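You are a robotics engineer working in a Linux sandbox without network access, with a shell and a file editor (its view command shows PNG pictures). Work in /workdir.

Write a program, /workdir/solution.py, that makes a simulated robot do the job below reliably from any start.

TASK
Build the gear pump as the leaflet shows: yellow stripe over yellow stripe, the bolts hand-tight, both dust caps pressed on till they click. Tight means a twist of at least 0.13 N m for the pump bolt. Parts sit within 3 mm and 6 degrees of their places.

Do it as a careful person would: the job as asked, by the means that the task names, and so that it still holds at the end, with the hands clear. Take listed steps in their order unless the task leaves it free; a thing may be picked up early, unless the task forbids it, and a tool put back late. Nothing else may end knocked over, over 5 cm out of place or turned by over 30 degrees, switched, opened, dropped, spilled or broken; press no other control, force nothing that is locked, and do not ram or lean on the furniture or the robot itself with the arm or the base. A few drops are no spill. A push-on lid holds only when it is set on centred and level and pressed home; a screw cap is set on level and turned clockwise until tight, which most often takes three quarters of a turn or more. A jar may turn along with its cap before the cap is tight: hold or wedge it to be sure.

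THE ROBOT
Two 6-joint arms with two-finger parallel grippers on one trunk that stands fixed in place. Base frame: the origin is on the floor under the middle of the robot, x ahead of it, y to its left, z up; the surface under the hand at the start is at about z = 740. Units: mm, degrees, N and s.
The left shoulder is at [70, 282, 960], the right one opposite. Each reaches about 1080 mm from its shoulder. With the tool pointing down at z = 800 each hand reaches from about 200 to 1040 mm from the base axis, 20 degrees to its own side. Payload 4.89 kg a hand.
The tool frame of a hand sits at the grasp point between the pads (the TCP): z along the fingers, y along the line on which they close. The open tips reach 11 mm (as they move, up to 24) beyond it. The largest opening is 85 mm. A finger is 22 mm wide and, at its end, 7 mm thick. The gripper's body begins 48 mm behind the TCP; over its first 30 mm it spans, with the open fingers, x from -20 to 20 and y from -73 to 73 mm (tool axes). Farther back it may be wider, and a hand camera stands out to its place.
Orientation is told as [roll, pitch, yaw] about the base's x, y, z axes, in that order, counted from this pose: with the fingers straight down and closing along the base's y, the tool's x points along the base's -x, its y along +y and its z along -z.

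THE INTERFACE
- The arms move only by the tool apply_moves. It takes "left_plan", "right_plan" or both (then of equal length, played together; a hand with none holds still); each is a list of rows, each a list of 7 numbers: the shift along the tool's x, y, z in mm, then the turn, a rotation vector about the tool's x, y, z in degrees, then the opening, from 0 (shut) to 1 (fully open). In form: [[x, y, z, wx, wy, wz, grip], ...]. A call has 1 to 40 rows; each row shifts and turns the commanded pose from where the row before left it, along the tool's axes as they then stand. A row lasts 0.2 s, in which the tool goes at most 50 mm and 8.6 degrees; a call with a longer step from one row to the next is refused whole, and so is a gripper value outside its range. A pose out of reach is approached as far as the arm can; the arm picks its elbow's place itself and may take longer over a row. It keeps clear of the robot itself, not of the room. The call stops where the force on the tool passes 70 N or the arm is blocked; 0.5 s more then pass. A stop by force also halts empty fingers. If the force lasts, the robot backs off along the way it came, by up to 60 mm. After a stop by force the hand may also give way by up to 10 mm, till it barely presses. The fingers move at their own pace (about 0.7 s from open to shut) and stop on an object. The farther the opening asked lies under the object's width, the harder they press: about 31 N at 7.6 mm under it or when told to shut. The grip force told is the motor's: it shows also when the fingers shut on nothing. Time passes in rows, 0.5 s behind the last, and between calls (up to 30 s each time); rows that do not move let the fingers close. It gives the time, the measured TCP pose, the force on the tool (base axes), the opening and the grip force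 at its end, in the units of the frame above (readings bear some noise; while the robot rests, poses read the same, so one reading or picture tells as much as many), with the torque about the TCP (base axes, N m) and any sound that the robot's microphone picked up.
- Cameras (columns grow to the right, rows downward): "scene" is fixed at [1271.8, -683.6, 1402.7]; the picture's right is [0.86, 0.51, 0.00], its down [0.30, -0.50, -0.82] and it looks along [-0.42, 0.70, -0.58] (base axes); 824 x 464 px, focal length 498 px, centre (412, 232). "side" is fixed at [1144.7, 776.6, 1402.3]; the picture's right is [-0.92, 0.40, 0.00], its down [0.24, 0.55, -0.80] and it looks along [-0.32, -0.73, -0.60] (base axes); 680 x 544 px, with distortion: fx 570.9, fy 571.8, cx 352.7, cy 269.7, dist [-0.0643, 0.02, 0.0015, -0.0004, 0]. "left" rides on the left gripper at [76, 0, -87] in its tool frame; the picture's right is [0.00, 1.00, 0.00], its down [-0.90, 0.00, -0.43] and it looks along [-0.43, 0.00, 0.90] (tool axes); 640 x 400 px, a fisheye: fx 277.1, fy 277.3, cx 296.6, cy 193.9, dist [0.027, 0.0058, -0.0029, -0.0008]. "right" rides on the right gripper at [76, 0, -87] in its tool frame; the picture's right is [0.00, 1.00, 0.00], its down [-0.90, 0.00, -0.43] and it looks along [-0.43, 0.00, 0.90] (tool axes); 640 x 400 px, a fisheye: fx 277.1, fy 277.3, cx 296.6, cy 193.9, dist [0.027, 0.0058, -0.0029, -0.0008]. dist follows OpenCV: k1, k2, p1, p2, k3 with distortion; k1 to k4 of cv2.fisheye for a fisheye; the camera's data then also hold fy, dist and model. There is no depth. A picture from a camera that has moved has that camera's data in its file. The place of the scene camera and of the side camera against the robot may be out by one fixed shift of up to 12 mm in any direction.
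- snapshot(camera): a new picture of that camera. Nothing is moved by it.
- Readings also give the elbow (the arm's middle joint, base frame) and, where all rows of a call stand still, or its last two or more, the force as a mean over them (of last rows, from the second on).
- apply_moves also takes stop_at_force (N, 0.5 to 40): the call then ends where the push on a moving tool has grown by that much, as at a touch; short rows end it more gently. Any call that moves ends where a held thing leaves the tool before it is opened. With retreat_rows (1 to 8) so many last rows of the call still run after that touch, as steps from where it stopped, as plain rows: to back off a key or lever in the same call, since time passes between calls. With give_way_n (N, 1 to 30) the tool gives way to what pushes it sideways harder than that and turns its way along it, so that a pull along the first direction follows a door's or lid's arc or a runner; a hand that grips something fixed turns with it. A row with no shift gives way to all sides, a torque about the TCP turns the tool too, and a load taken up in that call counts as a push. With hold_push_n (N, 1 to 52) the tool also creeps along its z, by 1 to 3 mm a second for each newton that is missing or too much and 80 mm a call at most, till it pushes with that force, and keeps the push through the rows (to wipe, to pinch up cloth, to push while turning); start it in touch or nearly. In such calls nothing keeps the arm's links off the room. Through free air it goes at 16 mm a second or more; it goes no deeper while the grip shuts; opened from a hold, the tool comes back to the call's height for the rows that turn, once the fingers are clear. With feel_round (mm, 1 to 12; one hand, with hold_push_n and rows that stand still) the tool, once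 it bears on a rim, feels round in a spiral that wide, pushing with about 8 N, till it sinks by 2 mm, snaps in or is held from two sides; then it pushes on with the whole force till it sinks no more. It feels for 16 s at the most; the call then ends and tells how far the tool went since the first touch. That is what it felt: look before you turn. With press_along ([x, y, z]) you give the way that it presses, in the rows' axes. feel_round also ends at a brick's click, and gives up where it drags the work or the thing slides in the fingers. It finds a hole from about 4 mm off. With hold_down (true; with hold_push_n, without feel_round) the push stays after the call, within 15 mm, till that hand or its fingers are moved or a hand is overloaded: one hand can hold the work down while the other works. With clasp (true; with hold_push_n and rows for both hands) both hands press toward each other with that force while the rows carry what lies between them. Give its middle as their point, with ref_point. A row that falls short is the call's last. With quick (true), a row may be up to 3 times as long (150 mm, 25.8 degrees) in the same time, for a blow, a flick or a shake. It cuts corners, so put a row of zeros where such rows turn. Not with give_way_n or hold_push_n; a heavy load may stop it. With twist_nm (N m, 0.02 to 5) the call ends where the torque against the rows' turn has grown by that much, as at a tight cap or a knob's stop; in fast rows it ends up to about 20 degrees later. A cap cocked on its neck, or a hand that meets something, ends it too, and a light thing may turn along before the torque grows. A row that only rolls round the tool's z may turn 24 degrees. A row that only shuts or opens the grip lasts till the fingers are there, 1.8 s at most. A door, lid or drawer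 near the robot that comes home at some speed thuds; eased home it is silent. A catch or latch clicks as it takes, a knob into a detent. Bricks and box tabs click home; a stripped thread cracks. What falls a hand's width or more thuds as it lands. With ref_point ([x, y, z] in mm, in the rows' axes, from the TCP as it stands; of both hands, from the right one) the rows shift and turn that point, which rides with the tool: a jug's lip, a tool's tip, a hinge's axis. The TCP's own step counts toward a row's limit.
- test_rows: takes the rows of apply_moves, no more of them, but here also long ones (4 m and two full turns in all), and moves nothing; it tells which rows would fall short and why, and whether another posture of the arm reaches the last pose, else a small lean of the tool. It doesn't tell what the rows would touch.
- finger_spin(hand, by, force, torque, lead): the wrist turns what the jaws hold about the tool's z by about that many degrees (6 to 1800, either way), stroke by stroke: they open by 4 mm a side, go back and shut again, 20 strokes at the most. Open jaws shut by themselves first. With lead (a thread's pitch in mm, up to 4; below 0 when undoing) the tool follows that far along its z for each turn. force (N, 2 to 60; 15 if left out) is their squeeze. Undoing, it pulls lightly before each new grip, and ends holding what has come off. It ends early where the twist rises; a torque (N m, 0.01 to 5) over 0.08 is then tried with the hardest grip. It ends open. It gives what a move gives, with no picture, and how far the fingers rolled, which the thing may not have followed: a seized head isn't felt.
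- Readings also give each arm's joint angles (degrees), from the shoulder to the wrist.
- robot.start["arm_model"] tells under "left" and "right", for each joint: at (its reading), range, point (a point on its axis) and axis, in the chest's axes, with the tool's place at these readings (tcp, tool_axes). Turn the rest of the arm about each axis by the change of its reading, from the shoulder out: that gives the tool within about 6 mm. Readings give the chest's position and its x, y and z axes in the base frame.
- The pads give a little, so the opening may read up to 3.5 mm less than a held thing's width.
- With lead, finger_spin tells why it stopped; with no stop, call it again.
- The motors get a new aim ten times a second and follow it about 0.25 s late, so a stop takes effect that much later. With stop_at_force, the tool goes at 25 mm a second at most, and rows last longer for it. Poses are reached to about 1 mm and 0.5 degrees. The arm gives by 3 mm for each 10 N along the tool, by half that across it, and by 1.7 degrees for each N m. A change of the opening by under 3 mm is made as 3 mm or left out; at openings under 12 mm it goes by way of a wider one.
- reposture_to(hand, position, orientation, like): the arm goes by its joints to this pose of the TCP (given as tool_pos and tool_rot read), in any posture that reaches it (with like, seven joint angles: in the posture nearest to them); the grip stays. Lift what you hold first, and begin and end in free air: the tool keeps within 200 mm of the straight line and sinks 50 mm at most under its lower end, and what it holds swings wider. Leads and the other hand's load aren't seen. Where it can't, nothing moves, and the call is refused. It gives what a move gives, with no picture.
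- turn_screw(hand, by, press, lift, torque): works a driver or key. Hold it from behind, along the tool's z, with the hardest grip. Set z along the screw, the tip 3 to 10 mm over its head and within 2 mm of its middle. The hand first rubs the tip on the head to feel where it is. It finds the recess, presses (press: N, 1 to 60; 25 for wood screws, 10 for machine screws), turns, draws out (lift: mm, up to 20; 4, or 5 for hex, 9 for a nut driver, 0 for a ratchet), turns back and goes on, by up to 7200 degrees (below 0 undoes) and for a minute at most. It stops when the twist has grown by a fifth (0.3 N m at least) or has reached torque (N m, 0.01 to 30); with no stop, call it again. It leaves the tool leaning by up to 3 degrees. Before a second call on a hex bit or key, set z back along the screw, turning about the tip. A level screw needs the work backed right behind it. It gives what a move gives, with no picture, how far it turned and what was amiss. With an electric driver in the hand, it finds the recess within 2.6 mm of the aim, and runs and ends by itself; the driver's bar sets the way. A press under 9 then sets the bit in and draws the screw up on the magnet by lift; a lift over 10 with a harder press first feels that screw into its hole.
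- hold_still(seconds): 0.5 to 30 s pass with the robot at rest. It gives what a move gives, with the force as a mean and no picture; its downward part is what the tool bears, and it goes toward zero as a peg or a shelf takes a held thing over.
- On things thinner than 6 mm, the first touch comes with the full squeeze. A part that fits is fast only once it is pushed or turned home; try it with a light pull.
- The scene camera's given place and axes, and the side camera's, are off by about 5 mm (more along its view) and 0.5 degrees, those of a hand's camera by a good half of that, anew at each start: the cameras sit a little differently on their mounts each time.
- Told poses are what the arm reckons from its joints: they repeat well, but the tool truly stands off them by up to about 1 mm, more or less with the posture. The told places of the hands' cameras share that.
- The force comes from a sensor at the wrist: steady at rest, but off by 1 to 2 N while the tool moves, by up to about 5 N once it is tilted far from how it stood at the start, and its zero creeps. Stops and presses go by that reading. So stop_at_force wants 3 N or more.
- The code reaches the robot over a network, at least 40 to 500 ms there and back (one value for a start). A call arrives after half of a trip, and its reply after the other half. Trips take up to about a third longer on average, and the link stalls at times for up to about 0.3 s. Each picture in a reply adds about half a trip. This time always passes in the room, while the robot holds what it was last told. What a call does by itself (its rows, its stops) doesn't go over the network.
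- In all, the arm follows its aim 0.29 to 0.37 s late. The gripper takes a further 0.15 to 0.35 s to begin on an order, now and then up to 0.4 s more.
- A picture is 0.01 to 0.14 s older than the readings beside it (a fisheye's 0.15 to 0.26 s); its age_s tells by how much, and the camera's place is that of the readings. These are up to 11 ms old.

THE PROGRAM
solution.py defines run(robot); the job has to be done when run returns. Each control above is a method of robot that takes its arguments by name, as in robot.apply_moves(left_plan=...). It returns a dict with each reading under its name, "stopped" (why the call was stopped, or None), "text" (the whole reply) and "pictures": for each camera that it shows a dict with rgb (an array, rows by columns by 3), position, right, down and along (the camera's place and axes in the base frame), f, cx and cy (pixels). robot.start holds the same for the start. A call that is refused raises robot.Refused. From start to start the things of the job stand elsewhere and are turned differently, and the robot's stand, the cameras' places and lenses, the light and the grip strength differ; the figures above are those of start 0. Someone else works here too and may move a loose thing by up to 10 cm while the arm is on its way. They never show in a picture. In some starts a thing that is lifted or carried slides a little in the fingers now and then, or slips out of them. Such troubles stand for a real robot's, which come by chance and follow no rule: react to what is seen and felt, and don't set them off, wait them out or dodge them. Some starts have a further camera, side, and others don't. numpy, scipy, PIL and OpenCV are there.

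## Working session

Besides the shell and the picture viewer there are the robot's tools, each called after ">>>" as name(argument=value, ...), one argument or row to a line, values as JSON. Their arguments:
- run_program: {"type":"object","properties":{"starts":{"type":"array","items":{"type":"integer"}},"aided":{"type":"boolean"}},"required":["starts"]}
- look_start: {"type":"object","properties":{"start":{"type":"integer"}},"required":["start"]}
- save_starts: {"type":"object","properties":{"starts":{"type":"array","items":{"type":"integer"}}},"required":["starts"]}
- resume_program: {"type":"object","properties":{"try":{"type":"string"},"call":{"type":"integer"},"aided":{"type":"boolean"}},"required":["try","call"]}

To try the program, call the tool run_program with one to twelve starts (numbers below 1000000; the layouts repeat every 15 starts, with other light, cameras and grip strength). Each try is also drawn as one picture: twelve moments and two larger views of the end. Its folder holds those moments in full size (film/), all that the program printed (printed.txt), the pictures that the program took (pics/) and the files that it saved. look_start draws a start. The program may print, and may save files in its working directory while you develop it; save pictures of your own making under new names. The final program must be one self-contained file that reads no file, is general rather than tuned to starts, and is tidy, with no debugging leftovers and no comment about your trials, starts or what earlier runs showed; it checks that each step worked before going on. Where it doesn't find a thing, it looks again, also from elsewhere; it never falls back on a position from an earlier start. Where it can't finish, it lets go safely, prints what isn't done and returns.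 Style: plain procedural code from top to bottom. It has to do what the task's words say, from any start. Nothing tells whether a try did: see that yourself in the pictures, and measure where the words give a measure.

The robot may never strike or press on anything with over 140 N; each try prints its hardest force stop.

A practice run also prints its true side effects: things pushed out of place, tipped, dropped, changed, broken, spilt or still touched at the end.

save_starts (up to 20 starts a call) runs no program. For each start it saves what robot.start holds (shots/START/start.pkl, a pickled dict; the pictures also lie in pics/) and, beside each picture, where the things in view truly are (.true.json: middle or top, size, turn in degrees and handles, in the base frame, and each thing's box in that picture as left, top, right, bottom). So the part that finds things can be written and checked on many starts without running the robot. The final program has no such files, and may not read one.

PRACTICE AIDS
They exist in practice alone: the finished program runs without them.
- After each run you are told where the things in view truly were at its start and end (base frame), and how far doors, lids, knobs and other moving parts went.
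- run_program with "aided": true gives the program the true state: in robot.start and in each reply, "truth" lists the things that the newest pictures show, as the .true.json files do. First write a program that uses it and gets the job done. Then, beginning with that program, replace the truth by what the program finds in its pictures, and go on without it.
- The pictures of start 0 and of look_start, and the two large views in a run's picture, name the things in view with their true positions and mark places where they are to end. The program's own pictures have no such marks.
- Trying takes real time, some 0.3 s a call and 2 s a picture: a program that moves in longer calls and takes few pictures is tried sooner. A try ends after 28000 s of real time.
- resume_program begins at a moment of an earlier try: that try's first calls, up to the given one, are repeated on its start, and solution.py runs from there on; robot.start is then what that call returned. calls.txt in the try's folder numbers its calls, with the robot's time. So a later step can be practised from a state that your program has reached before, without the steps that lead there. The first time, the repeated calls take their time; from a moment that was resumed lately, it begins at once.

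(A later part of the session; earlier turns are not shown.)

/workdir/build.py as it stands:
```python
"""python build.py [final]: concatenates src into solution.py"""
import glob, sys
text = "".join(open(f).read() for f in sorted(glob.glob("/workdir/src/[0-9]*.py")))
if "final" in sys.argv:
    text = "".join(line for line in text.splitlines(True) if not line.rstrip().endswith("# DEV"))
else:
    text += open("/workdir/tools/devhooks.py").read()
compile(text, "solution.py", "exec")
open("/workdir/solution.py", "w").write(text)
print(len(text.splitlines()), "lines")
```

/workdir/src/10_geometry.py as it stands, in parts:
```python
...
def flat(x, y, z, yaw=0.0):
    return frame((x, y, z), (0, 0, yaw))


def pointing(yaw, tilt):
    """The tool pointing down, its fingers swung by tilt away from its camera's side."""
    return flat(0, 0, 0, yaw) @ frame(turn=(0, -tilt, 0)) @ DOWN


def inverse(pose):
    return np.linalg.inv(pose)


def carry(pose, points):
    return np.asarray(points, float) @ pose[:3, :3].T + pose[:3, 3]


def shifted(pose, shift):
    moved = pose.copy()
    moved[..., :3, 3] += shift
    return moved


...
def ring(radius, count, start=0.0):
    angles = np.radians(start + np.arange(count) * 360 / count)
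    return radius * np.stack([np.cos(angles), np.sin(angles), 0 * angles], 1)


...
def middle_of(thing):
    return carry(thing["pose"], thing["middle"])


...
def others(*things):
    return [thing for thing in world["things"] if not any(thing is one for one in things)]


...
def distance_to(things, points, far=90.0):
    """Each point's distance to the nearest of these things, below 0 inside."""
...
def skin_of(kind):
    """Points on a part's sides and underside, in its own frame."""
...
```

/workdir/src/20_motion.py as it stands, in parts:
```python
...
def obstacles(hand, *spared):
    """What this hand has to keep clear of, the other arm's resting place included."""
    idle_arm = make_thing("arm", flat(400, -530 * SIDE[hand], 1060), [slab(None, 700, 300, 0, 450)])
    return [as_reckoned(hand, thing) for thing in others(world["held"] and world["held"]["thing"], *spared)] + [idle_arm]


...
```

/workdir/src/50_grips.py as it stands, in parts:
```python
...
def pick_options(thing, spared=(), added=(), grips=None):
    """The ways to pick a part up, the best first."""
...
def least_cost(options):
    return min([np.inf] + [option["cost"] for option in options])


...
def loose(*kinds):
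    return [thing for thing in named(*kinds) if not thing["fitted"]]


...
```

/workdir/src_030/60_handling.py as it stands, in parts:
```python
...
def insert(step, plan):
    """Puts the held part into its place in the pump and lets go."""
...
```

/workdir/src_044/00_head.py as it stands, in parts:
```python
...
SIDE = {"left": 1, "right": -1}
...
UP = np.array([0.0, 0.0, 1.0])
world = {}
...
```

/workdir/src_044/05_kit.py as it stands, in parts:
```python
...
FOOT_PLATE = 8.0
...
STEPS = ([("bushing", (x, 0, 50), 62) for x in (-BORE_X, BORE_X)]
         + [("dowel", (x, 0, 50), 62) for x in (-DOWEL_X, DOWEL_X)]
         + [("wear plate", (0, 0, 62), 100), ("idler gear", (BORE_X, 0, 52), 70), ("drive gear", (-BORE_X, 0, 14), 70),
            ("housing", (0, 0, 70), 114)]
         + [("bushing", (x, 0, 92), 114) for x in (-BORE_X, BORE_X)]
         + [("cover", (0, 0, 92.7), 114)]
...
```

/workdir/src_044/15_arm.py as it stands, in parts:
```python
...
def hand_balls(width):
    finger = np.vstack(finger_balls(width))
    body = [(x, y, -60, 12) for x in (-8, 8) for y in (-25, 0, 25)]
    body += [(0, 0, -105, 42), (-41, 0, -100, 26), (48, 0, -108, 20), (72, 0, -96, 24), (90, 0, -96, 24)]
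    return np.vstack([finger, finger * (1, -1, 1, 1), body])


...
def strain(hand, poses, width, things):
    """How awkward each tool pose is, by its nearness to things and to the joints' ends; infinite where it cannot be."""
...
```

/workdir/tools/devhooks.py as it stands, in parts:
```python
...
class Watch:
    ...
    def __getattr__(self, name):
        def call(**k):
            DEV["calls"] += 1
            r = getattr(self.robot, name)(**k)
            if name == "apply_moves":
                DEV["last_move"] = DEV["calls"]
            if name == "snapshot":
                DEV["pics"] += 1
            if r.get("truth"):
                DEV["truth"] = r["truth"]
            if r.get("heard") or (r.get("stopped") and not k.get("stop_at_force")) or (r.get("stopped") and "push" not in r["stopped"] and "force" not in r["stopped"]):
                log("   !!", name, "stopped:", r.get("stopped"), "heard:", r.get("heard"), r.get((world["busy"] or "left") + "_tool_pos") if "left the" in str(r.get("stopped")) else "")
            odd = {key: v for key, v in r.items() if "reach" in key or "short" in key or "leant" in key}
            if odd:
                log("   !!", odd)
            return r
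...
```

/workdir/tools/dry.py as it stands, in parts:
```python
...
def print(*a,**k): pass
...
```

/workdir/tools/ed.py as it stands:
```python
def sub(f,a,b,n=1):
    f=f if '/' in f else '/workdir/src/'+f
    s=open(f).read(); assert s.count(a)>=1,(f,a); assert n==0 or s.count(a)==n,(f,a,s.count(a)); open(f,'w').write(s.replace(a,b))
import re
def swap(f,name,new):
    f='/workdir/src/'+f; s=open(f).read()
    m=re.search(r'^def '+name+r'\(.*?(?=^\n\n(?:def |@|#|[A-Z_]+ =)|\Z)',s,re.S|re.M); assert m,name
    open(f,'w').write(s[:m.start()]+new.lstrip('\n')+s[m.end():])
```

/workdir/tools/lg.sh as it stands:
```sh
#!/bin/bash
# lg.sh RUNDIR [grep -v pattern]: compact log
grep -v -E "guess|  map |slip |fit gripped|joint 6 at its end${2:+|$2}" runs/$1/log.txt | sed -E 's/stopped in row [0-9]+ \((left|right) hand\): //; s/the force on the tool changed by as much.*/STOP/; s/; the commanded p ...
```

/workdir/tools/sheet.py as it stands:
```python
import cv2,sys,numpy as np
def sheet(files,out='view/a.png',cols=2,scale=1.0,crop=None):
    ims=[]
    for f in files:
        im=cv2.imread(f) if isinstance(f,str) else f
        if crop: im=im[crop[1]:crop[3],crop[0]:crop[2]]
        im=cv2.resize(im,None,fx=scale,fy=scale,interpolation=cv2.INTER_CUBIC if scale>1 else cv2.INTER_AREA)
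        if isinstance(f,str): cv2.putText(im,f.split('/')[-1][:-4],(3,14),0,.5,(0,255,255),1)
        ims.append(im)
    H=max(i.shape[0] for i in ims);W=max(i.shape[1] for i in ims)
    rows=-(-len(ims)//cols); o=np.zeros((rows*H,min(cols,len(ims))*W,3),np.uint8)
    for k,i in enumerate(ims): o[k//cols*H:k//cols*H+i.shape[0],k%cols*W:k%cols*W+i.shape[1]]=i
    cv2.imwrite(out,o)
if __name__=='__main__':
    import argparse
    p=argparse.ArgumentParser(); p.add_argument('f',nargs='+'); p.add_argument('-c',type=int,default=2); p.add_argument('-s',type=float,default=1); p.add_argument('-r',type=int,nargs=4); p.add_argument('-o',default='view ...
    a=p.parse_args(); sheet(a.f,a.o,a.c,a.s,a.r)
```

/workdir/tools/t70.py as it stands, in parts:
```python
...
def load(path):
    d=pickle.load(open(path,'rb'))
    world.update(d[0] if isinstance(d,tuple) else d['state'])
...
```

```bash
cd /workdir; W=230 tools/lg.sh 050_start145; cat tools/dry.py
```

```text
 0 1108 plan bolt [821.13 140.53 834.14] upright fit left tilt 10 cost 1.5 [821.13 140.53 802.44]
 3 1117 close in 55.0 upright [821.72 139.63 834.14] moved 1.1 0.0 true [822. 141. 834.] tilt 1
 6 1121 close in 22 upright [821.78 139.32 834.14] moved 1.4 0.0 true [822. 141. 834.] tilt 1
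 8 1125 gripped 17.0 [0.1 0.9 -0.2]
 14 1135 in hand [-0.33 -0.02 -0.03 0.23 -0.12] 0.66 wide [-0.92 0.35 -0.3 0.92 -0.14] 0.75 width 16.6
 14 1135 true in hand: world [-1.6 3.07 2.55] tool [2.97 0.14 -3.11] tilt 0 SLID
 18 1148 felt left -2.0 force [0.2 -0.3 0.7] moment [-0.05 0. 0.] off [0.13 0.16] STOP
 22 1157 touch left over -0.4
 24 1160 spin tilt 0.0 [10.65 49.28 56.31 105.59 90. -4.46]
 28 1205 spin [-0.33 0.57 0.07] 28.9 [0.01, -0.01, 0.0] {'stopped': None, 't': 1205.0, 'fingers rolled': 600.0, 'strokes': 5}
 32 1250 spin [-0.13 0.77 -1.63] 25.9 [-0.02, 0.02, 0.02] {'stopped': None, 't': 1250.5, 'fingers rolled': 600.0, 'strokes': 5}
 36 1256 !! finger_spin stopped: the twist at the wrist rose to the torque asked for heard: None 
 36 1282 spin [0.07 0.87 -1.23] 25.9 [-0.07, 0.04, 0.02] {'stopped': 'the twist at the wrist rose to the torque asked for', 't': 1282.3, 'fingers rolled': 225.0, 'strokes': 4}
 40 1292 touch left over -6.3
 45 1301 cover [-0.37 0.04 -0.13] [-0.03 0.02 0.18] share 0.82
 45 1301 cover stripe 0.53 0.08
 45 1301 plan bolt [1016.04 -360.8 747.78] lying fit right tilt 30 cost 3.7 [859.32 58.31 801.89]
 49 1313 close in 55.0 lying [1015.89 -360.1 747.78] moved 0.9 0.3 true [1017. -361. 747.] tilt 85
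 52 1318 close in 22 lying [1016.6 -360.38 747.78] moved 1.2 0.9 true [1017. -361. 747.] tilt 85
 54 1322 gripped 9.2 [-1. 0.1 0.4]
 60 1335 in hand [-0.14 0.02 0. -0.24 0.1] 0.67 wide [0.65 0.22 0.6 -1.04 0.1] 0.78 width 9.2
 60 1335 true in hand: world [-0.35 0.5 -0.56] tool [-0.15 -0.29 0.76] tilt 1 
 63 1344 felt left -1.4 force [-0.2 -0.5 0.3] moment [-0.02 -0.19 -0.17] off [-0.26 -0.04] None
 69 1367 touch left over -0.4
 71 1370 spin tilt 0.0 [15.63 62.27 31.52 93.78 90. 0.79]
 75 1415 spin [0.07 -0.24 -1.63] 29.6 [-0.08, -0.04, 0.01] {'stopped': None, 't': 1415.2, 'fingers rolled': 600.0, 'strokes': 5}
 79 1460 spin [-0.23 0.06 -2.13] 25.9 [-0.01, -0.02, 0.01] {'stopped': None, 't': 1460.3, 'fingers rolled': 600.0, 'strokes': 5}
 83 1466 !! finger_spin stopped: the twist at the wrist rose to the torque asked for heard: None 
 83 1492 spin [0.07 0.26 0.47] 25.9 [-0.02, 0.0, 0.01] {'stopped': 'the twist at the wrist rose to the torque asked for', 't': 1491.7, 'fingers rolled': 224.0, 'strokes': 4}
 87 1501 touch left over -6.4
 92 1510 cover [-0.03 0.17 -0.18] [-0.02 0.01 0.2] share 0.80
 92 1510 cover stripe 0.52 0.08
 92 1510 TROUBLE end @ build
 92 1510 END 5 left; pics 10 cpu 8
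"""dry run of the planner with perfect senses: dry.py SEED0 COUNT"""
import sys,os,traceback,io
os.environ['OMP_NUM_THREADS']=os.environ['OPENBLAS_NUM_THREADS']='1'
exec(open('/workdir/tools/dev.py').read())
S={}
def log(*a): S['log'].append(' '.join(str(x) for x in a))
def true_near(t): return ''
def log_trouble():
    tb=traceback.extract_tb(sys.exc_info()[2]); text=str(sys.exc_info()[1])+' @ '+'>'.join(f.name for f in tb[1:])
    if sys.exc_info()[0] is not Trouble: text+=' CRASH '+traceback.format_exc()
    log('TROUBLE',text)
    if 'left the fingers' not in text: S['troubles'].append((len(STEPS)-len(world['steps']),text))
_print=print
def print(*a,**k): pass
def tool_pose(hand): return world['aim'][hand].copy()
def opening(hand):
    if world['held'] and hand==world['busy'] and not S.get('dropped'): return world['held']['grip']['width']
    return world['grip'][hand]
def holds(hand,width): return not S.get('dropped')
def force_on(hand): return np.zeros(3)
def look(hand): return {'eye':carry(world['aim'][hand],CAMERA_PLACE)}
def eye_of(view): return view['eye']
def fit_resting(thing,*a,**k): return thing['pose'],1.0
def check_hold(hand): pass
def press_home(*a): return True
def free_pose(thing,pose):
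    pts=carry(pose,skin_of(thing['kind'])); low,high=world['bench']
    return distance_to(others(thing),pts).min()>0.3 and (pts[:,:2]>low+40).all() and (pts[:,:2]<high-40).all()
def scatter(thing,centre):
    kind=thing['kind']
    for i in range(400):
        way='upright' if kind in PLATES else 'lying' if kind in('dowel','bolt') or 'gear' in kind else R.choice(['lying','upright']+['upside down']*(kind in CAPS))
        xy=centre[:2]+R.normal(0,(15 if kind in PLATES else 35)+i/4,2)
        pose=candidate(kind,make_rest(way),flat(*xy,BENCH,R.uniform(0,360))@resting(kind,way),1)['pose']
        if free_pose(thing,raised(pose,0.5)): break
    return dict(make_rest(str(way)),pose=pose)
def play(hand,poses,**o):
    caller=sys._getframe(1).f_code.co_name
    if caller=='travel' and world['held'] and R.uniform()<S['slip']:
        k=R.integers(len(poses)); world['aim'][hand]=poses[k]; S['dropped']=True
        t=world['held']['thing']; t['true']=scatter(t,carry(poses[k]@world['held']['pose'],t['middle']))
        log('SLIP',t['kind'],t['true']['way'],t['true']['pose'][:3,3])
        raise Trouble('the %s has left the fingers'%t['kind'])
    if caller in('travel','glide','draw_back') and not within_ranges(joints_for(hand,np.array(poses[-1:]))+0).all(): log('OUT OF RANGE',caller)
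    world['aim'][hand]=poses[-1]; S['rows']+=len(poses)
    return True
def feel(hand,pose,push,step=3.0):
    caller=sys._getframe(1).f_code.co_name; left=0.0
    if caller=='touch_top': left=4.0 if S.pop('tight',0) else 10.0
    if caller=='drag' and push==4: left=7.0
    world['aim'][hand]=raised(pose,left); return left
def work_in(hand,goal,slack,beyond):
    world['aim'][hand]=goal@inverse(world['held']['pose']); return True
def tighten(step):
    hand,tool=over_part(step,29,height_of('bolt')-BOLT_TRAVEL-6,(0,2,4),range(0,360,15))
    world['aim'][hand]=tool; draw_back(hand,10); S['tight']=1; return True
def follow_cover(thing):
    hand=world['busy']; looks_at(carry(seat_pose(hand,STEPS[10]),(0,0,28)),75,1,[hand])
    world['cover shift']=flat(*R.normal(0,.6,2),0,R.normal(0,.5)); return True
def spot(thing,view):
    if not thing['on'] and R.uniform()<S['someone']:
        for i in range(50):
            pose=shifted(thing['pose'],ring(R.uniform(30,100),1,R.uniform(0,360))[0])
            if all(free_pose(thing,thing['pose']*(1-s)+pose*s) for s in(.25,.5,.75,1)): thing['pose']=pose; log('SOMEONE',thing['kind'],pose[:3,3]); break
    elif not thing['on']: thing['pose']=shifted(thing['pose'],R.normal(0,.4,3)*(1,1,0))
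    return True
def search_near(thing):
    S['dropped']=False
    world['things']=others(thing)
    try:
        looks_round(thing,200)
        thing.update(thing.pop('true',{}),confirmed=True)
        looks_round(thing,90)
    finally:
        thing.update(thing.pop('true',{}),confirmed=True); world['things'].append(thing)
    return thing
def search_everywhere(kind): return None
MAPS=sorted(glob.glob('/workdir/runs/04[46]_*/wmap.pkl')+glob.glob('/workdir/runs/04[7-9]_*/wmap.pkl'))
def one(seed):
    global R
    R=np.random.default_rng(seed); path=MAPS[seed%len(MAPS)] if not os.environ.get('MAP') else os.environ['MAP']
    world.update(pickle.load(open(path,'rb'))[0]); world['reply']={'stopped':None}
    S.clear(); S.update(log=[],troubles=[],slip=0.06,someone=0.02,rows=0)
    if any(len(named(k))<n for k,n in COUNTS.items()): _print(seed,path[14:26],'incomplete map'); return
    p=world['pump']['left']; true=flat(round(p[0,3]/10)*10,round(p[1,3]/10)*10,BENCH,round(yaw_of(p)/90)*90)
    world['pump']={h:true@flat(*R.normal(0,.65,3),R.normal(0,.15)) for h in SIDE}; named('base')[0]['pose']=world['pump']['left']
    for t in world['things']:
        if t['kind'] not in('base','rail','leaflet','leaflet foot') and not t.get('on'): t['pose']=shifted(t['pose'],R.normal(0,.6,3)*(1,1,0))
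    t0=time.process_time(); end='ok'
    try:
        fetch_early()
        while world['steps']:
            log('STEP',len(STEPS)-len(world['steps'])); n=len(S['log']); state=pickle.dumps({k:v for k,v in world.items()})
            do_step(world['steps'][0]); world['steps'].pop(0)
        if not any(attempt(put_leaflet_back) for _ in range(4)): raise Trouble('leaflet')
        clear_the_hands()
        if world['busy']: end='FAIL hands'
    except Exception as e:
        log_trouble(); end='FAIL %d %s'%(len(STEPS)-len(world['steps']),e)
    plans=sum(l.startswith('  plan') for l in S['log']); slips=sum(l.startswith(('SLIP','SOMEONE')) for l in S['log'])
    _print(seed,path[14:26],end,'plans',plans,'events',slips,'cpu %.0f'%(time.process_time()-t0),sorted(set(S['troubles']))[:4],flush=True)
    open('/workdir/dry/%d.txt'%seed,'w').write(path+'\n'+'\n'.join(S['log'])); pickle.dump(dict(world),open('/workdir/dry/%d.pkl'%seed,'wb'))
os.makedirs('/workdir/dry',exist_ok=True)
if __name__=='__main__':
    for seed in range(int(sys.argv[1]),int(sys.argv[1])+int(sys.argv[2])): one(seed)
```

```bash
cd /workdir; cat > tools/t80.py <<'EOF'
exec(open('/workdir/tools/dev.py').read())
import sys
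for s in sys.argv[1:]:
    world.update(pickle.load(open(f'/workdir/dry/{s}.pkl','rb')))
    kind=world['steps'][0][0]
    ev=[l for l in open(f'/workdir/dry/{s}.txt') if l.startswith(('SLIP','SOMEONE'))][-1].strip()
    for t in loose(kind):
        if least_cost(pick_options(t))>9:
            P=inverse(world['pump']['left'])
            near=sorted(((distance_to([o],carry(t['pose'],skin_of(kind))).min().round(1),o['kind']) for o in others(t)))[:3]
            print(s,len(STEPS)-len(world['steps']),kind,t['way'],'world',middle_of(t).round(),'pump frame',carry(P,middle_of(t)).round(),'axis',(P@t['pose'])[:2,2].round(1),[(float(a),b) for a,b in near],ev[:20])
EOF
python build.py; python tools/t80.py 112 141 146 200 209 213 214 218 238 242 255
```

```text
2523 lines
112 0 bushing lying world [881.  11. 758.] pump frame [ 12. -22.  18.] axis [-0.9 -0.5] [(1.1, 'base'), (82.1, 'bolt'), (90.0, 'blue cap')] SLIP bushing lying [
141 1 bushing upright world [850.  78. 758.] pump frame [22.  9. 18.] axis [0. 0.] [(0.0, 'base'), (29.2, 'bushing'), (84.7, 'bolt')] SLIP bushing upright
146 7 housing upright world [862.   5. 759.] pump frame [ 6. -2. 19.] axis [0. 0.] [(0.2, 'base'), (3.3, 'drive gear'), (19.8, 'bushing')] SLIP housing upright
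200 1 bushing lying world [ 899. -101.  758.] pump frame [ -1. -39.  18.] axis [1.  0.1] [(1.1, 'base'), (34.8, 'bushing'), (62.9, 'drive gear')] SLIP bushing lying [
209 8 bushing upright world [848.  21. 758.] pump frame [21. 12. 19.] axis [0. 0.] [(1.0, 'base'), (22.0, 'bushing'), (23.2, 'drive gear')] SLIP bushing upright
213 2 dowel lying world [846. 168. 752.] pump frame [-68.   6.  12.] axis [-0. -1.] [(1.3, 'base'), (3.4, 'bolt'), (30.0, 'bolt')] SLIP dowel lying [87
214 3 dowel lying world [896.  17. 752.] pump frame [ 15. -36.  11.] axis [1.  0.1] [(0.5, 'base'), (42.7, 'bushing'), (45.3, 'bushing')] SLIP dowel lying [89
218 0 bushing upright world [901. -16. 750.] pump frame [-16. -40.  10.] axis [-0. -0.] [(0.4, 'base'), (90.0, 'blue cap'), (90.0, 'bolt')] SOMEONE bushing [900
238 0 bushing lying world [834. -24. 758.] pump frame [-24.  27.  17.] axis [1.  0.1] [(0.1, 'base'), (80.5, 'bushing'), (80.9, 'blue cap')] SLIP bushing lying [
242 2 dowel lying world [869.   5. 752.] pump frame [ 6. -7. 12.] axis [0.6 0.8] [(1.0, 'base'), (36.0, 'bushing'), (37.7, 'bushing')] SLIP dowel lying [88
255 2 dowel lying world [890.  14. 752.] pump frame [ 13. -29.  12.] axis [ 0.6 -0.8] [(1.0, 'base'), (35.6, 'bushing'), (35.9, 'bushing')] SLIP dowel lying [87
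```

```bash
cd /workdir; W=200 tools/lg.sh 047_start146 | grep -n -E "TROUBLE|!!|STEP" | cut -c1-220 | head -60
```

```text
6: 105 202 STEP -1 bushing cpu 29
14: 186 455 STEP 0 bushing cpu 96
22: 204 488 !! apply_moves stopped: the held thing left the tool2.3, -156.7, 794.0]
23: 204 490 TROUBLE the bushing has left the fingers @ place_part>move_part>fit>pick>draw_back>play>play
33: 246 565 STEP 1 bushing cpu 105
38: 257 582 !! apply_moves stopped: the held thing left the tool14.8, -129.2, 797.3]
39: 257 585 TROUBLE the bushing has left the fingers @ place_part>move_part>fit>pick>draw_back>play>play
45: 289 644 !! apply_moves stopped: the held thing left the tool8.4, -432.0, 787.5]
46: 289 650 TROUBLE the bushing has left the fingers @ place_part>move_part>fetch>set_down>travel>play>play
62: 366 801 STEP 2 dowel cpu 126
71: 388 850 STEP 3 dowel cpu 130
80: 410 900 STEP 4 wear plate cpu 132
89: 433 954 STEP 5 idler gear cpu 135
98: 455 1001 STEP 6 drive gear cpu 138
107: 478 1051 STEP 7 housing cpu 140
117: 508 1115 !! apply_moves stopped: the held thing left the tool2.9, 267.7, 818.9]
118: 508 1118 TROUBLE the housing has left the fingers @ place_part>move_part>fit>travel>play>play
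134: 560 1240 STEP 8 bushing cpu 160
143: 582 1294 STEP 9 bushing cpu 165
152: 604 1339 STEP 10 cover cpu 168
168: 648 1433 STEP 11 bolt cpu 176
180: 685 1600 !! finger_spin stopped: the twist at the wrist rose to the torque asked for heard: None 
185: 695 1649 STEP 12 bolt cpu 180
197: 732 1805 !! finger_spin stopped: the twist at the wrist rose to the torque asked for heard: None 
202: 742 1854 STEP 13 bolt cpu 185
216: 783 2030 !! finger_spin stopped: the twist at the wrist rose to the torque asked for heard: None 
221: 793 2080 STEP 14 bolt cpu 191
226: 806 2108 !! apply_moves stopped: the held thing left the tool6.2, -94.9, 816.8]
227: 806 2113 TROUBLE the bolt has left the fingers @ place_part>move_part>fetch>set_down>travel>play>play
245: 877 2344 !! finger_spin stopped: the twist at the wrist rose to the torque asked for heard: None 
250: 887 2393 STEP 15 red cap cpu 212
259: 910 2443 !! apply_moves stopped: STOP
261: 911 2448 STEP 16 blue cap cpu 215
270: 933 2491 !! apply_moves stopped: STOP
```

```bash
cd /workdir; grep -n -i -E "70|force on the tool pass|passed" runs/047_start146/log.txt | grep -i -E "!!|pressed" | cut -c1-260; grep -n -B3 -A3 "STEP 16" runs/047_start146/log.txt | cut -c1-300; tail -12 runs/047_start146/log.txt | cut -c1-300; grep -i -v "apply_moves$\|snapshot$\|hold_still$" runs/047_start146/calls.txt | head -20
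```

```text
564- 909   2443    touch left over 0.1
565- 910   2443    !! apply_moves stopped: stopped in row 13 (left hand): the force on the tool changed by as much as was asked; the commanded pose now lies on the row's line, as far along as the tool got heard: snap 
566- 910   2446    pressed 25 -1.188062971660088 [-1.   1.3  1.9] snap
567: 911   2448 STEP 16 blue cap cpu 215
568- 911   2448   plan blue cap [832.37 157.58 749.  ] upright fit left tilt 10 cost 3.4  [844.74  -1.67 859.96]
569- 914   2458       guess blue cap upright 740.0 [831.7 157.3 749. ] 0 ev 0.33 share 1.00
570- 914   2458       guess blue cap upright 740.0 [831.6 157.3 749. ] 0 ev 0.33 share 1.00
 917   2462       guess blue cap upright 740.0 [831.2 157.6 749. ] 0 ev 0.32 share 0.85
 917   2462    close in 22 upright [831.55 157.21 749.  ] moved 0.9 0.0 true [833. 158. 749.]
 919   2466    gripped 22.8 [ 0.1  0.8 -1. ]
 921   2467    fit gripped [ 0.24  0.22 -0.04] share 0.55
 921   2467    slip [ 0.09 -0.16 -0.52] [-0.02  0.   -0.1 ]
 925   2475    in hand [ 0.24  0.02  0.02  0.06 -0.06] 0.69 wide [ 1.35 -0.82  0.49  2.17 -0.04] 1.00 width 22.8
 925   2475    true in hand: world [2.09 0.6  0.2 ] tool [-2.09  0.61  0.17] tilt 0 SLID
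 928   2482    felt left 0.2 force [-0.2 -0.1  1.6] moment [-0.13 -0.01  0.01] off [0.01 0.26] stopped in row 13 (left hand): the force on the tool changed by as much as was asked; the commanded pose now lies on the row's line, as far along as the tool got
 932   2491    touch left over 0.3
 933   2491    !! apply_moves stopped: stopped in row 12 (left hand): the force on the tool changed by as much as was asked; the commanded pose now lies on the row's line, as far along as the tool got heard: snap 
 933   2494    pressed 25 -0.9628282217454398 [-1.2  1.2  0.4] snap
 935   2502 END 0 left; pics 194 cpu 218
677 1546.2 s finger_spin
681 1594.1 s finger_spin
685 1627.2 s finger_spin
724 1751.9 s finger_spin
728 1799.7 s finger_spin
732 1832.4 s finger_spin
775 1977.4 s finger_spin
779 2024.6 s finger_spin
783 2058.1 s finger_spin
869 2291.2 s finger_spin
873 2338.8 s finger_spin
877 2371.8 s finger_spin
```

```bash
cd /workdir; cat > tools/t81.py <<'EOF'
exec(open('/workdir/tools/dev.py').read())
import sys,time
for s in sys.argv[1:]:
    world.update(pickle.load(open(f'/workdir/dry/{s}.pkl','rb')))
    world['failed']=[]
    kind=world['steps'][0][0]
    for t in loose(kind):
        if least_cost(pick_options(t))>9:
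            P=inverse(world['pump']['left'])
            print(s,kind,carry(P,middle_of(t)).round(),'pick',least_cost(pick_options(t)), 'floor', t['floor'], 'sunk', t['sunk'])
            for f in (swing_plans,drag_plans,sweep_plans):
                t0=time.time(); pl=f(t); print('  ',f.__name__,len(pl),least_cost(pl),'%.0fs'%(time.time()-t0))
            skin, tips = carry(t["pose"], skin_of(t["kind"])), []
            for yaw, tilt, spin in itertools.product(range(0, 360, 15), (8, 25, 40, 52), range(0, 360, 90)):
                tool = pointing(yaw, tilt) @ flat(0, 0, 0, spin)
                points = carry(tool, hand_balls(0)[:, :3])
                lowest = np.r_[points[points[:, 2] < points[:, 2].min() + 3, :2].mean(0), points[:, 2].min()]
                tips += [shifted(tool, low * UP - lowest) for low in t["floor"] + np.array([2, FOOT_PLATE + 1.5]) if low < skin[:, 2].max() - 4]
            for way in carry(world["pump"]["left"], ring(1, 12)) - world["pump"]["left"][:3, 3]:
                across, middle = np.cross(UP, way), skin.mean(0) * (1, 1, 0)
                run_up = 17 - ((skin - middle) @ way).min()
                tools = np.concatenate([shifted(np.array(tips), middle - run_up * way + share * np.ptp(skin @ across) * across) for share in (-0.25, 0, 0.25)])
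                st=[np.isfinite(strain(h,tools,0,obstacles(h))).sum() for h in SIDE]
                on=[np.isfinite(strain(h,shifted(tools,40*way),0,obstacles(h,t))).sum() for h in SIDE]
                room=[distance_to(others(t),skin+3*UP+r*way).min().round(1) for r in (0,10,30,60)]
                print('    way',(P[:3,:3]@way).round(1)[:2],st,on,np.array(room))
EOF
python tools/t81.py 200 214 213
```

```text
200 bushing [ -1. -39.  18.] pick inf floor 740.0 sunk 0.0
   swing_plans 0 inf 0s
   drag_plans 0 inf 0s
   sweep_plans 0 inf 6s
    way [1. 0.] [np.int64(0), np.int64(0)] [np.int64(0), np.int64(0)] [4.1 4.1 0.7 1.2]
    way [0.9 0.5] [np.int64(0), np.int64(0)] [np.int64(0), np.int64(0)] [ 4.1  4.1  3.6 -2.9]
    way [0.5 0.9] [np.int64(2), np.int64(64)] [np.int64(0), np.int64(0)] [ 4.1  4.1  4.1 -0.9]
    way [-0.  1.] [np.int64(23), np.int64(73)] [np.int64(0), np.int64(0)] [4.1 4.1 4.1 4.1]
    way [-0.5  0.9] [np.int64(23), np.int64(68)] [np.int64(0), np.int64(0)] [ 4.1  4.1  4.1 -2.6]
    way [-0.9  0.5] [np.int64(6), np.int64(13)] [np.int64(0), np.int64(0)] [ 4.1  4.1  1.5 -4.6]
    way [-1. -0.] [np.int64(0), np.int64(0)] [np.int64(0), np.int64(0)] [ 4.1  4.1  1.2 -0.4]
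    way [-0.9 -0.5] [np.int64(0), np.int64(0)] [np.int64(0), np.int64(0)] [ 4.1  4.1  4.1 12.8]
    way [-0.5 -0.9] [np.int64(0), np.int64(0)] [np.int64(2), np.int64(2)] [ 4.1  4.1 10.6 32. ]
    way [ 0. -1.] [np.int64(0), np.int64(0)] [np.int64(6), np.int64(2)] [ 4.1  4.1 12.8 39.8]
    way [ 0.5 -0.9] [np.int64(0), np.int64(0)] [np.int64(2), np.int64(0)] [ 4.1  4.1 10.6 32. ]
    way [ 0.9 -0.5] [np.int64(0), np.int64(0)] [np.int64(0), np.int64(2)] [ 4.1  4.1  4.1 12.8]
214 dowel [ 15. -36.  11.] pick inf floor 740.0 sunk 0.0
   swing_plans 0 inf 0s
   drag_plans 0 inf 0s
   sweep_plans 0 inf 6s
    way [ 1. -0.] [np.int64(0), np.int64(0)] [np.int64(0), np.int64(0)] [1.  1.  3.5 3.5]
    way [0.9 0.5] [np.int64(0), np.int64(10)] [np.int64(0), np.int64(0)] [ 1.  -4.  -2.8 -4.1]
    way [0.5 0.9] [np.int64(38), np.int64(18)] [np.int64(0), np.int64(0)] [ 1.  -5.8 -4.2 -6.9]
    way [0. 1.] [np.int64(26), np.int64(6)] [np.int64(0), np.int64(0)] [ 1.  -1.6 -1.6 -1.6]
    way [-0.5  0.9] [np.int64(62), np.int64(9)] [np.int64(0), np.int64(0)] [ 1.   3.4  3.5 -0.7]
    way [-0.9  0.5] [np.int64(94), np.int64(4)] [np.int64(0), np.int64(0)] [ 1.   3.5  3.3 -4.5]
    way [-1.  0.] [np.int64(4), np.int64(0)] [np.int64(0), np.int64(0)] [1.  3.5 3.5 3.5]
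    way [-0.9 -0.5] [np.int64(0), np.int64(0)] [np.int64(0), np.int64(0)] [ 1.   3.5  3.5 10.6]
    way [-0.5 -0.9] [np.int64(0), np.int64(0)] [np.int64(0), np.int64(0)] [ 1.   3.5  6.9 32.1]
    way [-0. -1.] [np.int64(0), np.int64(0)] [np.int64(10), np.int64(0)] [ 1.   3.5 10.6 25.2]
    way [ 0.5 -0.9] [np.int64(0), np.int64(0)] [np.int64(4), np.int64(0)] [1.  3.5 6.9 4.9]
    way [ 0.9 -0.5] [np.int64(0), np.int64(0)] [np.int64(0), np.int64(0)] [ 1.   3.5  3.5 10.1]
213 dowel [-68.   6.  12.] pick inf floor 740.0 sunk 0.0
   swing_plans 1 inf 0s
   drag_plans 0 inf 1s
   sweep_plans 0 inf 8s
    way [ 1. -0.] [np.int64(2), np.int64(0)] [np.int64(0), np.int64(0)] [ 3.2  2.  -2.5  4.3]
    way [0.9 0.5] [np.int64(105), np.int64(34)] [np.int64(0), np.int64(0)] [ 3.2  3.3 -6.5  4.3]
    way [0.5 0.9] [np.int64(466), np.int64(131)] [np.int64(4), np.int64(0)] [ 3.2  4.3 -2.5  4.3]
    way [0. 1.] [np.int64(198), np.int64(102)] [np.int64(10), np.int64(1)] [3.2 4.3 1.8 0.2]
    way [-0.5  0.9] [np.int64(0), np.int64(0)] [np.int64(14), np.int64(0)] [ 3.2  1.6 -3.8  4.1]
    way [-0.9  0.5] [np.int64(0), np.int64(0)] [np.int64(10), np.int64(0)] [ 3.2 -2.2 -3.3 18.7]
    way [-1.  0.] [np.int64(0), np.int64(0)] [np.int64(2), np.int64(0)] [ 3.2 -4.  -3.9  0.8]
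    way [-0.9 -0.5] [np.int64(0), np.int64(0)] [np.int64(28), np.int64(1)] [ 3.2 -0.8 -3.2 -1. ]
    way [-0.5 -0.9] [np.int64(14), np.int64(0)] [np.int64(4), np.int64(0)] [ 3.2 -1.7  0.   5.3]
    way [-0. -1.] [np.int64(257), np.int64(0)] [np.int64(0), np.int64(0)] [3.2 1.9 4.3 4.3]
    way [ 0.5 -0.9] [np.int64(467), np.int64(11)] [np.int64(14), np.int64(0)] [ 3.2  4.3 -3.3 -1.3]
    way [ 0.9 -0.5] [np.int64(59), np.int64(10)] [np.int64(1), np.int64(0)] [ 3.2  3.  -6.2  4.3]
```

```bash
cd /workdir; W=210 tools/lg.sh 047_start146 "close in" | sed -n '/STEP 7/,/STEP 8/p;/STEP 10/,/STEP 11/p'; cat runs/047_start146/printed.txt; ls runs/047_start146 | grep -v -E "^(s|v|w)[0-9]"; grep -c . runs/047_start146/calls.txt; W=210 tools/lg.sh 047_start153 "close in" | grep -B8 -A10 "caught"
```

```text
 478 1051 STEP 7 housing cpu 140
 478 1051 plan housing [967.39 222.88 751.] upright fetch left tilt 30 cost 7.0 upright [620. 350. 740.]
 488 1077 gripped 20.0 [2.2 1.4 1.]
 494 1092 felt left 1.4 force [0.1 -0.3 0.4] moment [-0.13 -0.24 0.12] off [0.34 0.02] STOP
 496 1096 plan housing [620. 350. 751.] upright fit left tilt 20 cost 1.4 [859.47 -0.56 807.96]
 504 1111 gripped 58.0 [-0.8 -0.3 -0.5]
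 508 1115 !! apply_moves stopped: the held thing left the tool2.9, 267.7, 818.9]
 508 1118 TROUBLE the housing has left the fingers @ place_part>move_part>fit>travel>play>play
 528 1156 found housing upright 740.0 [650.7 310.59 751.21] axis [0. 0.01 1.] merit 0.75 share 0.95 False true [651. 311. 751.]
 528 1156 plan housing [650.7 310.59 751.21] upright fit left tilt 20 cost 1.4 [859.47 -0.56 807.96]
 536 1179 gripped 58.0 [-1.9 -0.1 -0.1]
 542 1192 in hand [0.32 -0.02 0.02 -0.08 -0.09] 0.38 wide [4.58 -0.45 1.05 0.35 0.11] 0.81 width 58.0
 542 1192 true in hand: world [-0.12 0.41 -2.71] tool [-1.32 0.13 2.41] tilt 1 SLID
 545 1202 felt left 21.1 force [0. 0.6 0.6] moment [-0.16 -0.15 0.08] off [0.23 -0.46] STOP
 546 1206 circle [-0.07 -0.66 24.19] [0.5 0.1 2.7]
 548 1209 felt left 21.2 force [0.9 -0.3 2.9] moment [-0.12 -0.06 0.03] off [-0.16 -0.58] STOP
 549 1212 circle [-0.16 -0.68 24.09] [0.4 -0.1 2.7]
 551 1215 felt left 21.1 force [0.4 -0.4 3.1] moment [-0.11 -0.1 0.05] off [-0.22 -0.66] STOP
 552 1219 circle [0.18 -0.56 23.99] [0.2 0. 2.4]
 554 1226 felt left -0.7 force [0.7 -0.1 2.8] moment [0.04 -0.11 0.05] off [0.04 -0.16] None
 559 1237 touch left over 0.7
 560 1240 STEP 8 bushing cpu 160
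 604 1339 STEP 10 cover cpu 168
 604 1339 plan cover [983.72 71.23 761.5] upright fetch left tilt 33 cost 5.4 upright [620. 350. 740.]
 612 1354 gripped 15.6 [0.6 1.9 0.3]
 618 1371 felt left 1.6 force [0.1 -0.4 1.1] moment [-0.1 -0.2 0.13] off [-0.55 -0.17] STOP
 620 1376 plan cover [620. 350. 761.] upright fit left tilt 20 cost 1.0 [859.47 -0.56 830.66]
 628 1391 gripped 58.0 [-1.2 -0.2 -0.8]
 635 1405 in hand [0.02 -0.06 -0.02 0.05 0.15] 0.32 wide [5.07 -0.7 1.1 -0.14 0.06] 0.83 width 58.0
 635 1405 true in hand: world [-0.14 0.46 -3.3] tool [-1.55 0.15 2.95] tilt 1 SLID
 638 1415 felt left -0.7 force [-0.2 0.8 2.5] moment [-0.27 -0.09 0.04] off [0.33 -0.16] STOP
 642 1424 touch left over 0.2
 647 1432 cover [-0.42 -0.33 -0.14] [0.01 0.06 -0.06] share 0.87
 647 1432 cover stripe 0.64 0.08
 648 1433 STEP 11 bolt cpu 176
Trouble: the bushing has left the fingers
Trouble: the bushing has left the fingers
Trouble: the bushing has left the fingers
Trouble: the housing has left the fingers
Trouble: the bolt has left the fingers
The pump is built.
calls.txt
film
film.png
log.txt
pics
printed.txt
solution.py
wmap.pkl
935
 327 898 feel_round [-0.3 -1.7 3.27] {'stopped': 'it sank and bears again, or is held from two sidesthe left tool went since the first touch': [-0.4, -1.5, -12.0], 'stopped in row 2 (left hand)': 'it sank and b
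 331 907 touch left over -0.2
 332 910 STEP 4 wear plate cpu 244
 332 910 plan wear plate [837.55 -186.92 753.] upright fit right tilt 36 cost 3.5 [860.12 98.62 801.71]
 341 932 gripped 58.0 [-1.1 1.4 -1.9]
 344 933 !! apply_moves stopped: the held thing left the tool0.6, -210.5, 790.9]
 344 936 TROUBLE the wear plate has left the fingers @ place_part>move_part>fit>pick>draw_back>play>play
 345 936 !! apply_moves stopped: the held thing left the tool0.5, -210.4, 790.9]
 345 937 TROUBLE the hand is caught @ recover>draw_back
 346 939 plan wear plate [838.57 -192.18 753.] upright fit right tilt 20 cost 3.8 [860.12 98.62 801.71]
 354 961 gripped 58.0 [-0.4 0.4 -0.7]
 360 973 in hand [-0.06 -0.02 0. -0.19 0.14] 0.92 wide [0.29 -0.52 0.26 -0.4 0.13] 0.92 width 58.0
 360 973 true in hand: world [-0.07 1.09 0.1] tool [-1.06 0.07 0.28] tilt 0 
 364 988 felt left 0.5 force [0.6 -0.3 1.4] moment [-0.2 -0.11 -0.01] off [0.25 0.58] None
 370 1008 touch left over 0.4
 371 1010 STEP 5 idler gear cpu 249
 371 1010 plan idler gear [749.28 -130.18 813.] upright fit left tilt 20 cost 0.6 [860.32 116.04 791.9]
 379 1029 gripped 11.9 [-0.9 -0.7 -0.9]
 385 1041 in hand [0.04 0. 0. 0.01 -0.03] 0.83 wide [0.92 -0.25 0.16 0.95 -0.04] 0.82 width 11.9
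```

```bash
cd /workdir; python - <<'EOF'
import sys; sys.path.insert(0,'/workdir/tools')
from ed import *
sub('/workdir/tools/devhooks.py','''(r.get("stopped") and "push" not in r["stopped"] and "force" not in r["stopped"])''','''(r.get("stopped") and "as much as was asked" not in r["stopped"])''')
EOF
cp -r src src_050; python build.py; cat dev.json; timeout 200 python tools/dry.py 300 1
```

```text
2523 lines
{}
```

```bash
cd /workdir; top -b -n1 | head -12; time timeout 400 python tools/dry.py 301 1
```

```text
top - 00:10:40 up 1 day,  3:03,  0 users,  load average: 0.92, 0.68, 0.31
Tasks: 78 total, 1 running, 77 sleep, 0 d-sleep, 0 stopped, 0 zombie
%Cpu(s):  0.0 us,  0.0 sy,  0.0 ni,100.0 id,  0.0 wa,  0.0 hi,  0.0 si,  0.0 st 
MiB Mem :   3984.7 total,   3410.7 free,    424.3 used,    445.6 buff/cache     
MiB Swap:      0.0 total,      0.0 free,      0.0 used.   3560.4 avail Mem 

  PID USER      PR  NI    VIRT    RES    SHR S  %CPU  %MEM     TIME+ COMMAND
    1 root      10 -10   69220  15612  10132 S   0.0   0.4   7:10.79 process_a+
    2 root      20   0       0      0      0 S   0.0   0.0   0:00.02 kthreadd
    3 root      20   0       0      0      0 S   0.0   0.0   0:00.00 pool_work+
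    4 root       0 -20       0      0      0 I   0.0   0.0   0:00.00 kworker/R+
    5 root       0 -20       0      0      0 I   0.0   0.0   0:00.00 kworker/R+
301 046_start132 ok plans 22 events 3 cpu 68 []
real	1m8.059s
user	1m6.143s
sys	0m1.884s
```

```bash
cd /workdir; (nice -n 19 python tools/dry.py 300 1 > dry/c.out 2>&1 &) ; echo ok
```

```text
ok
```

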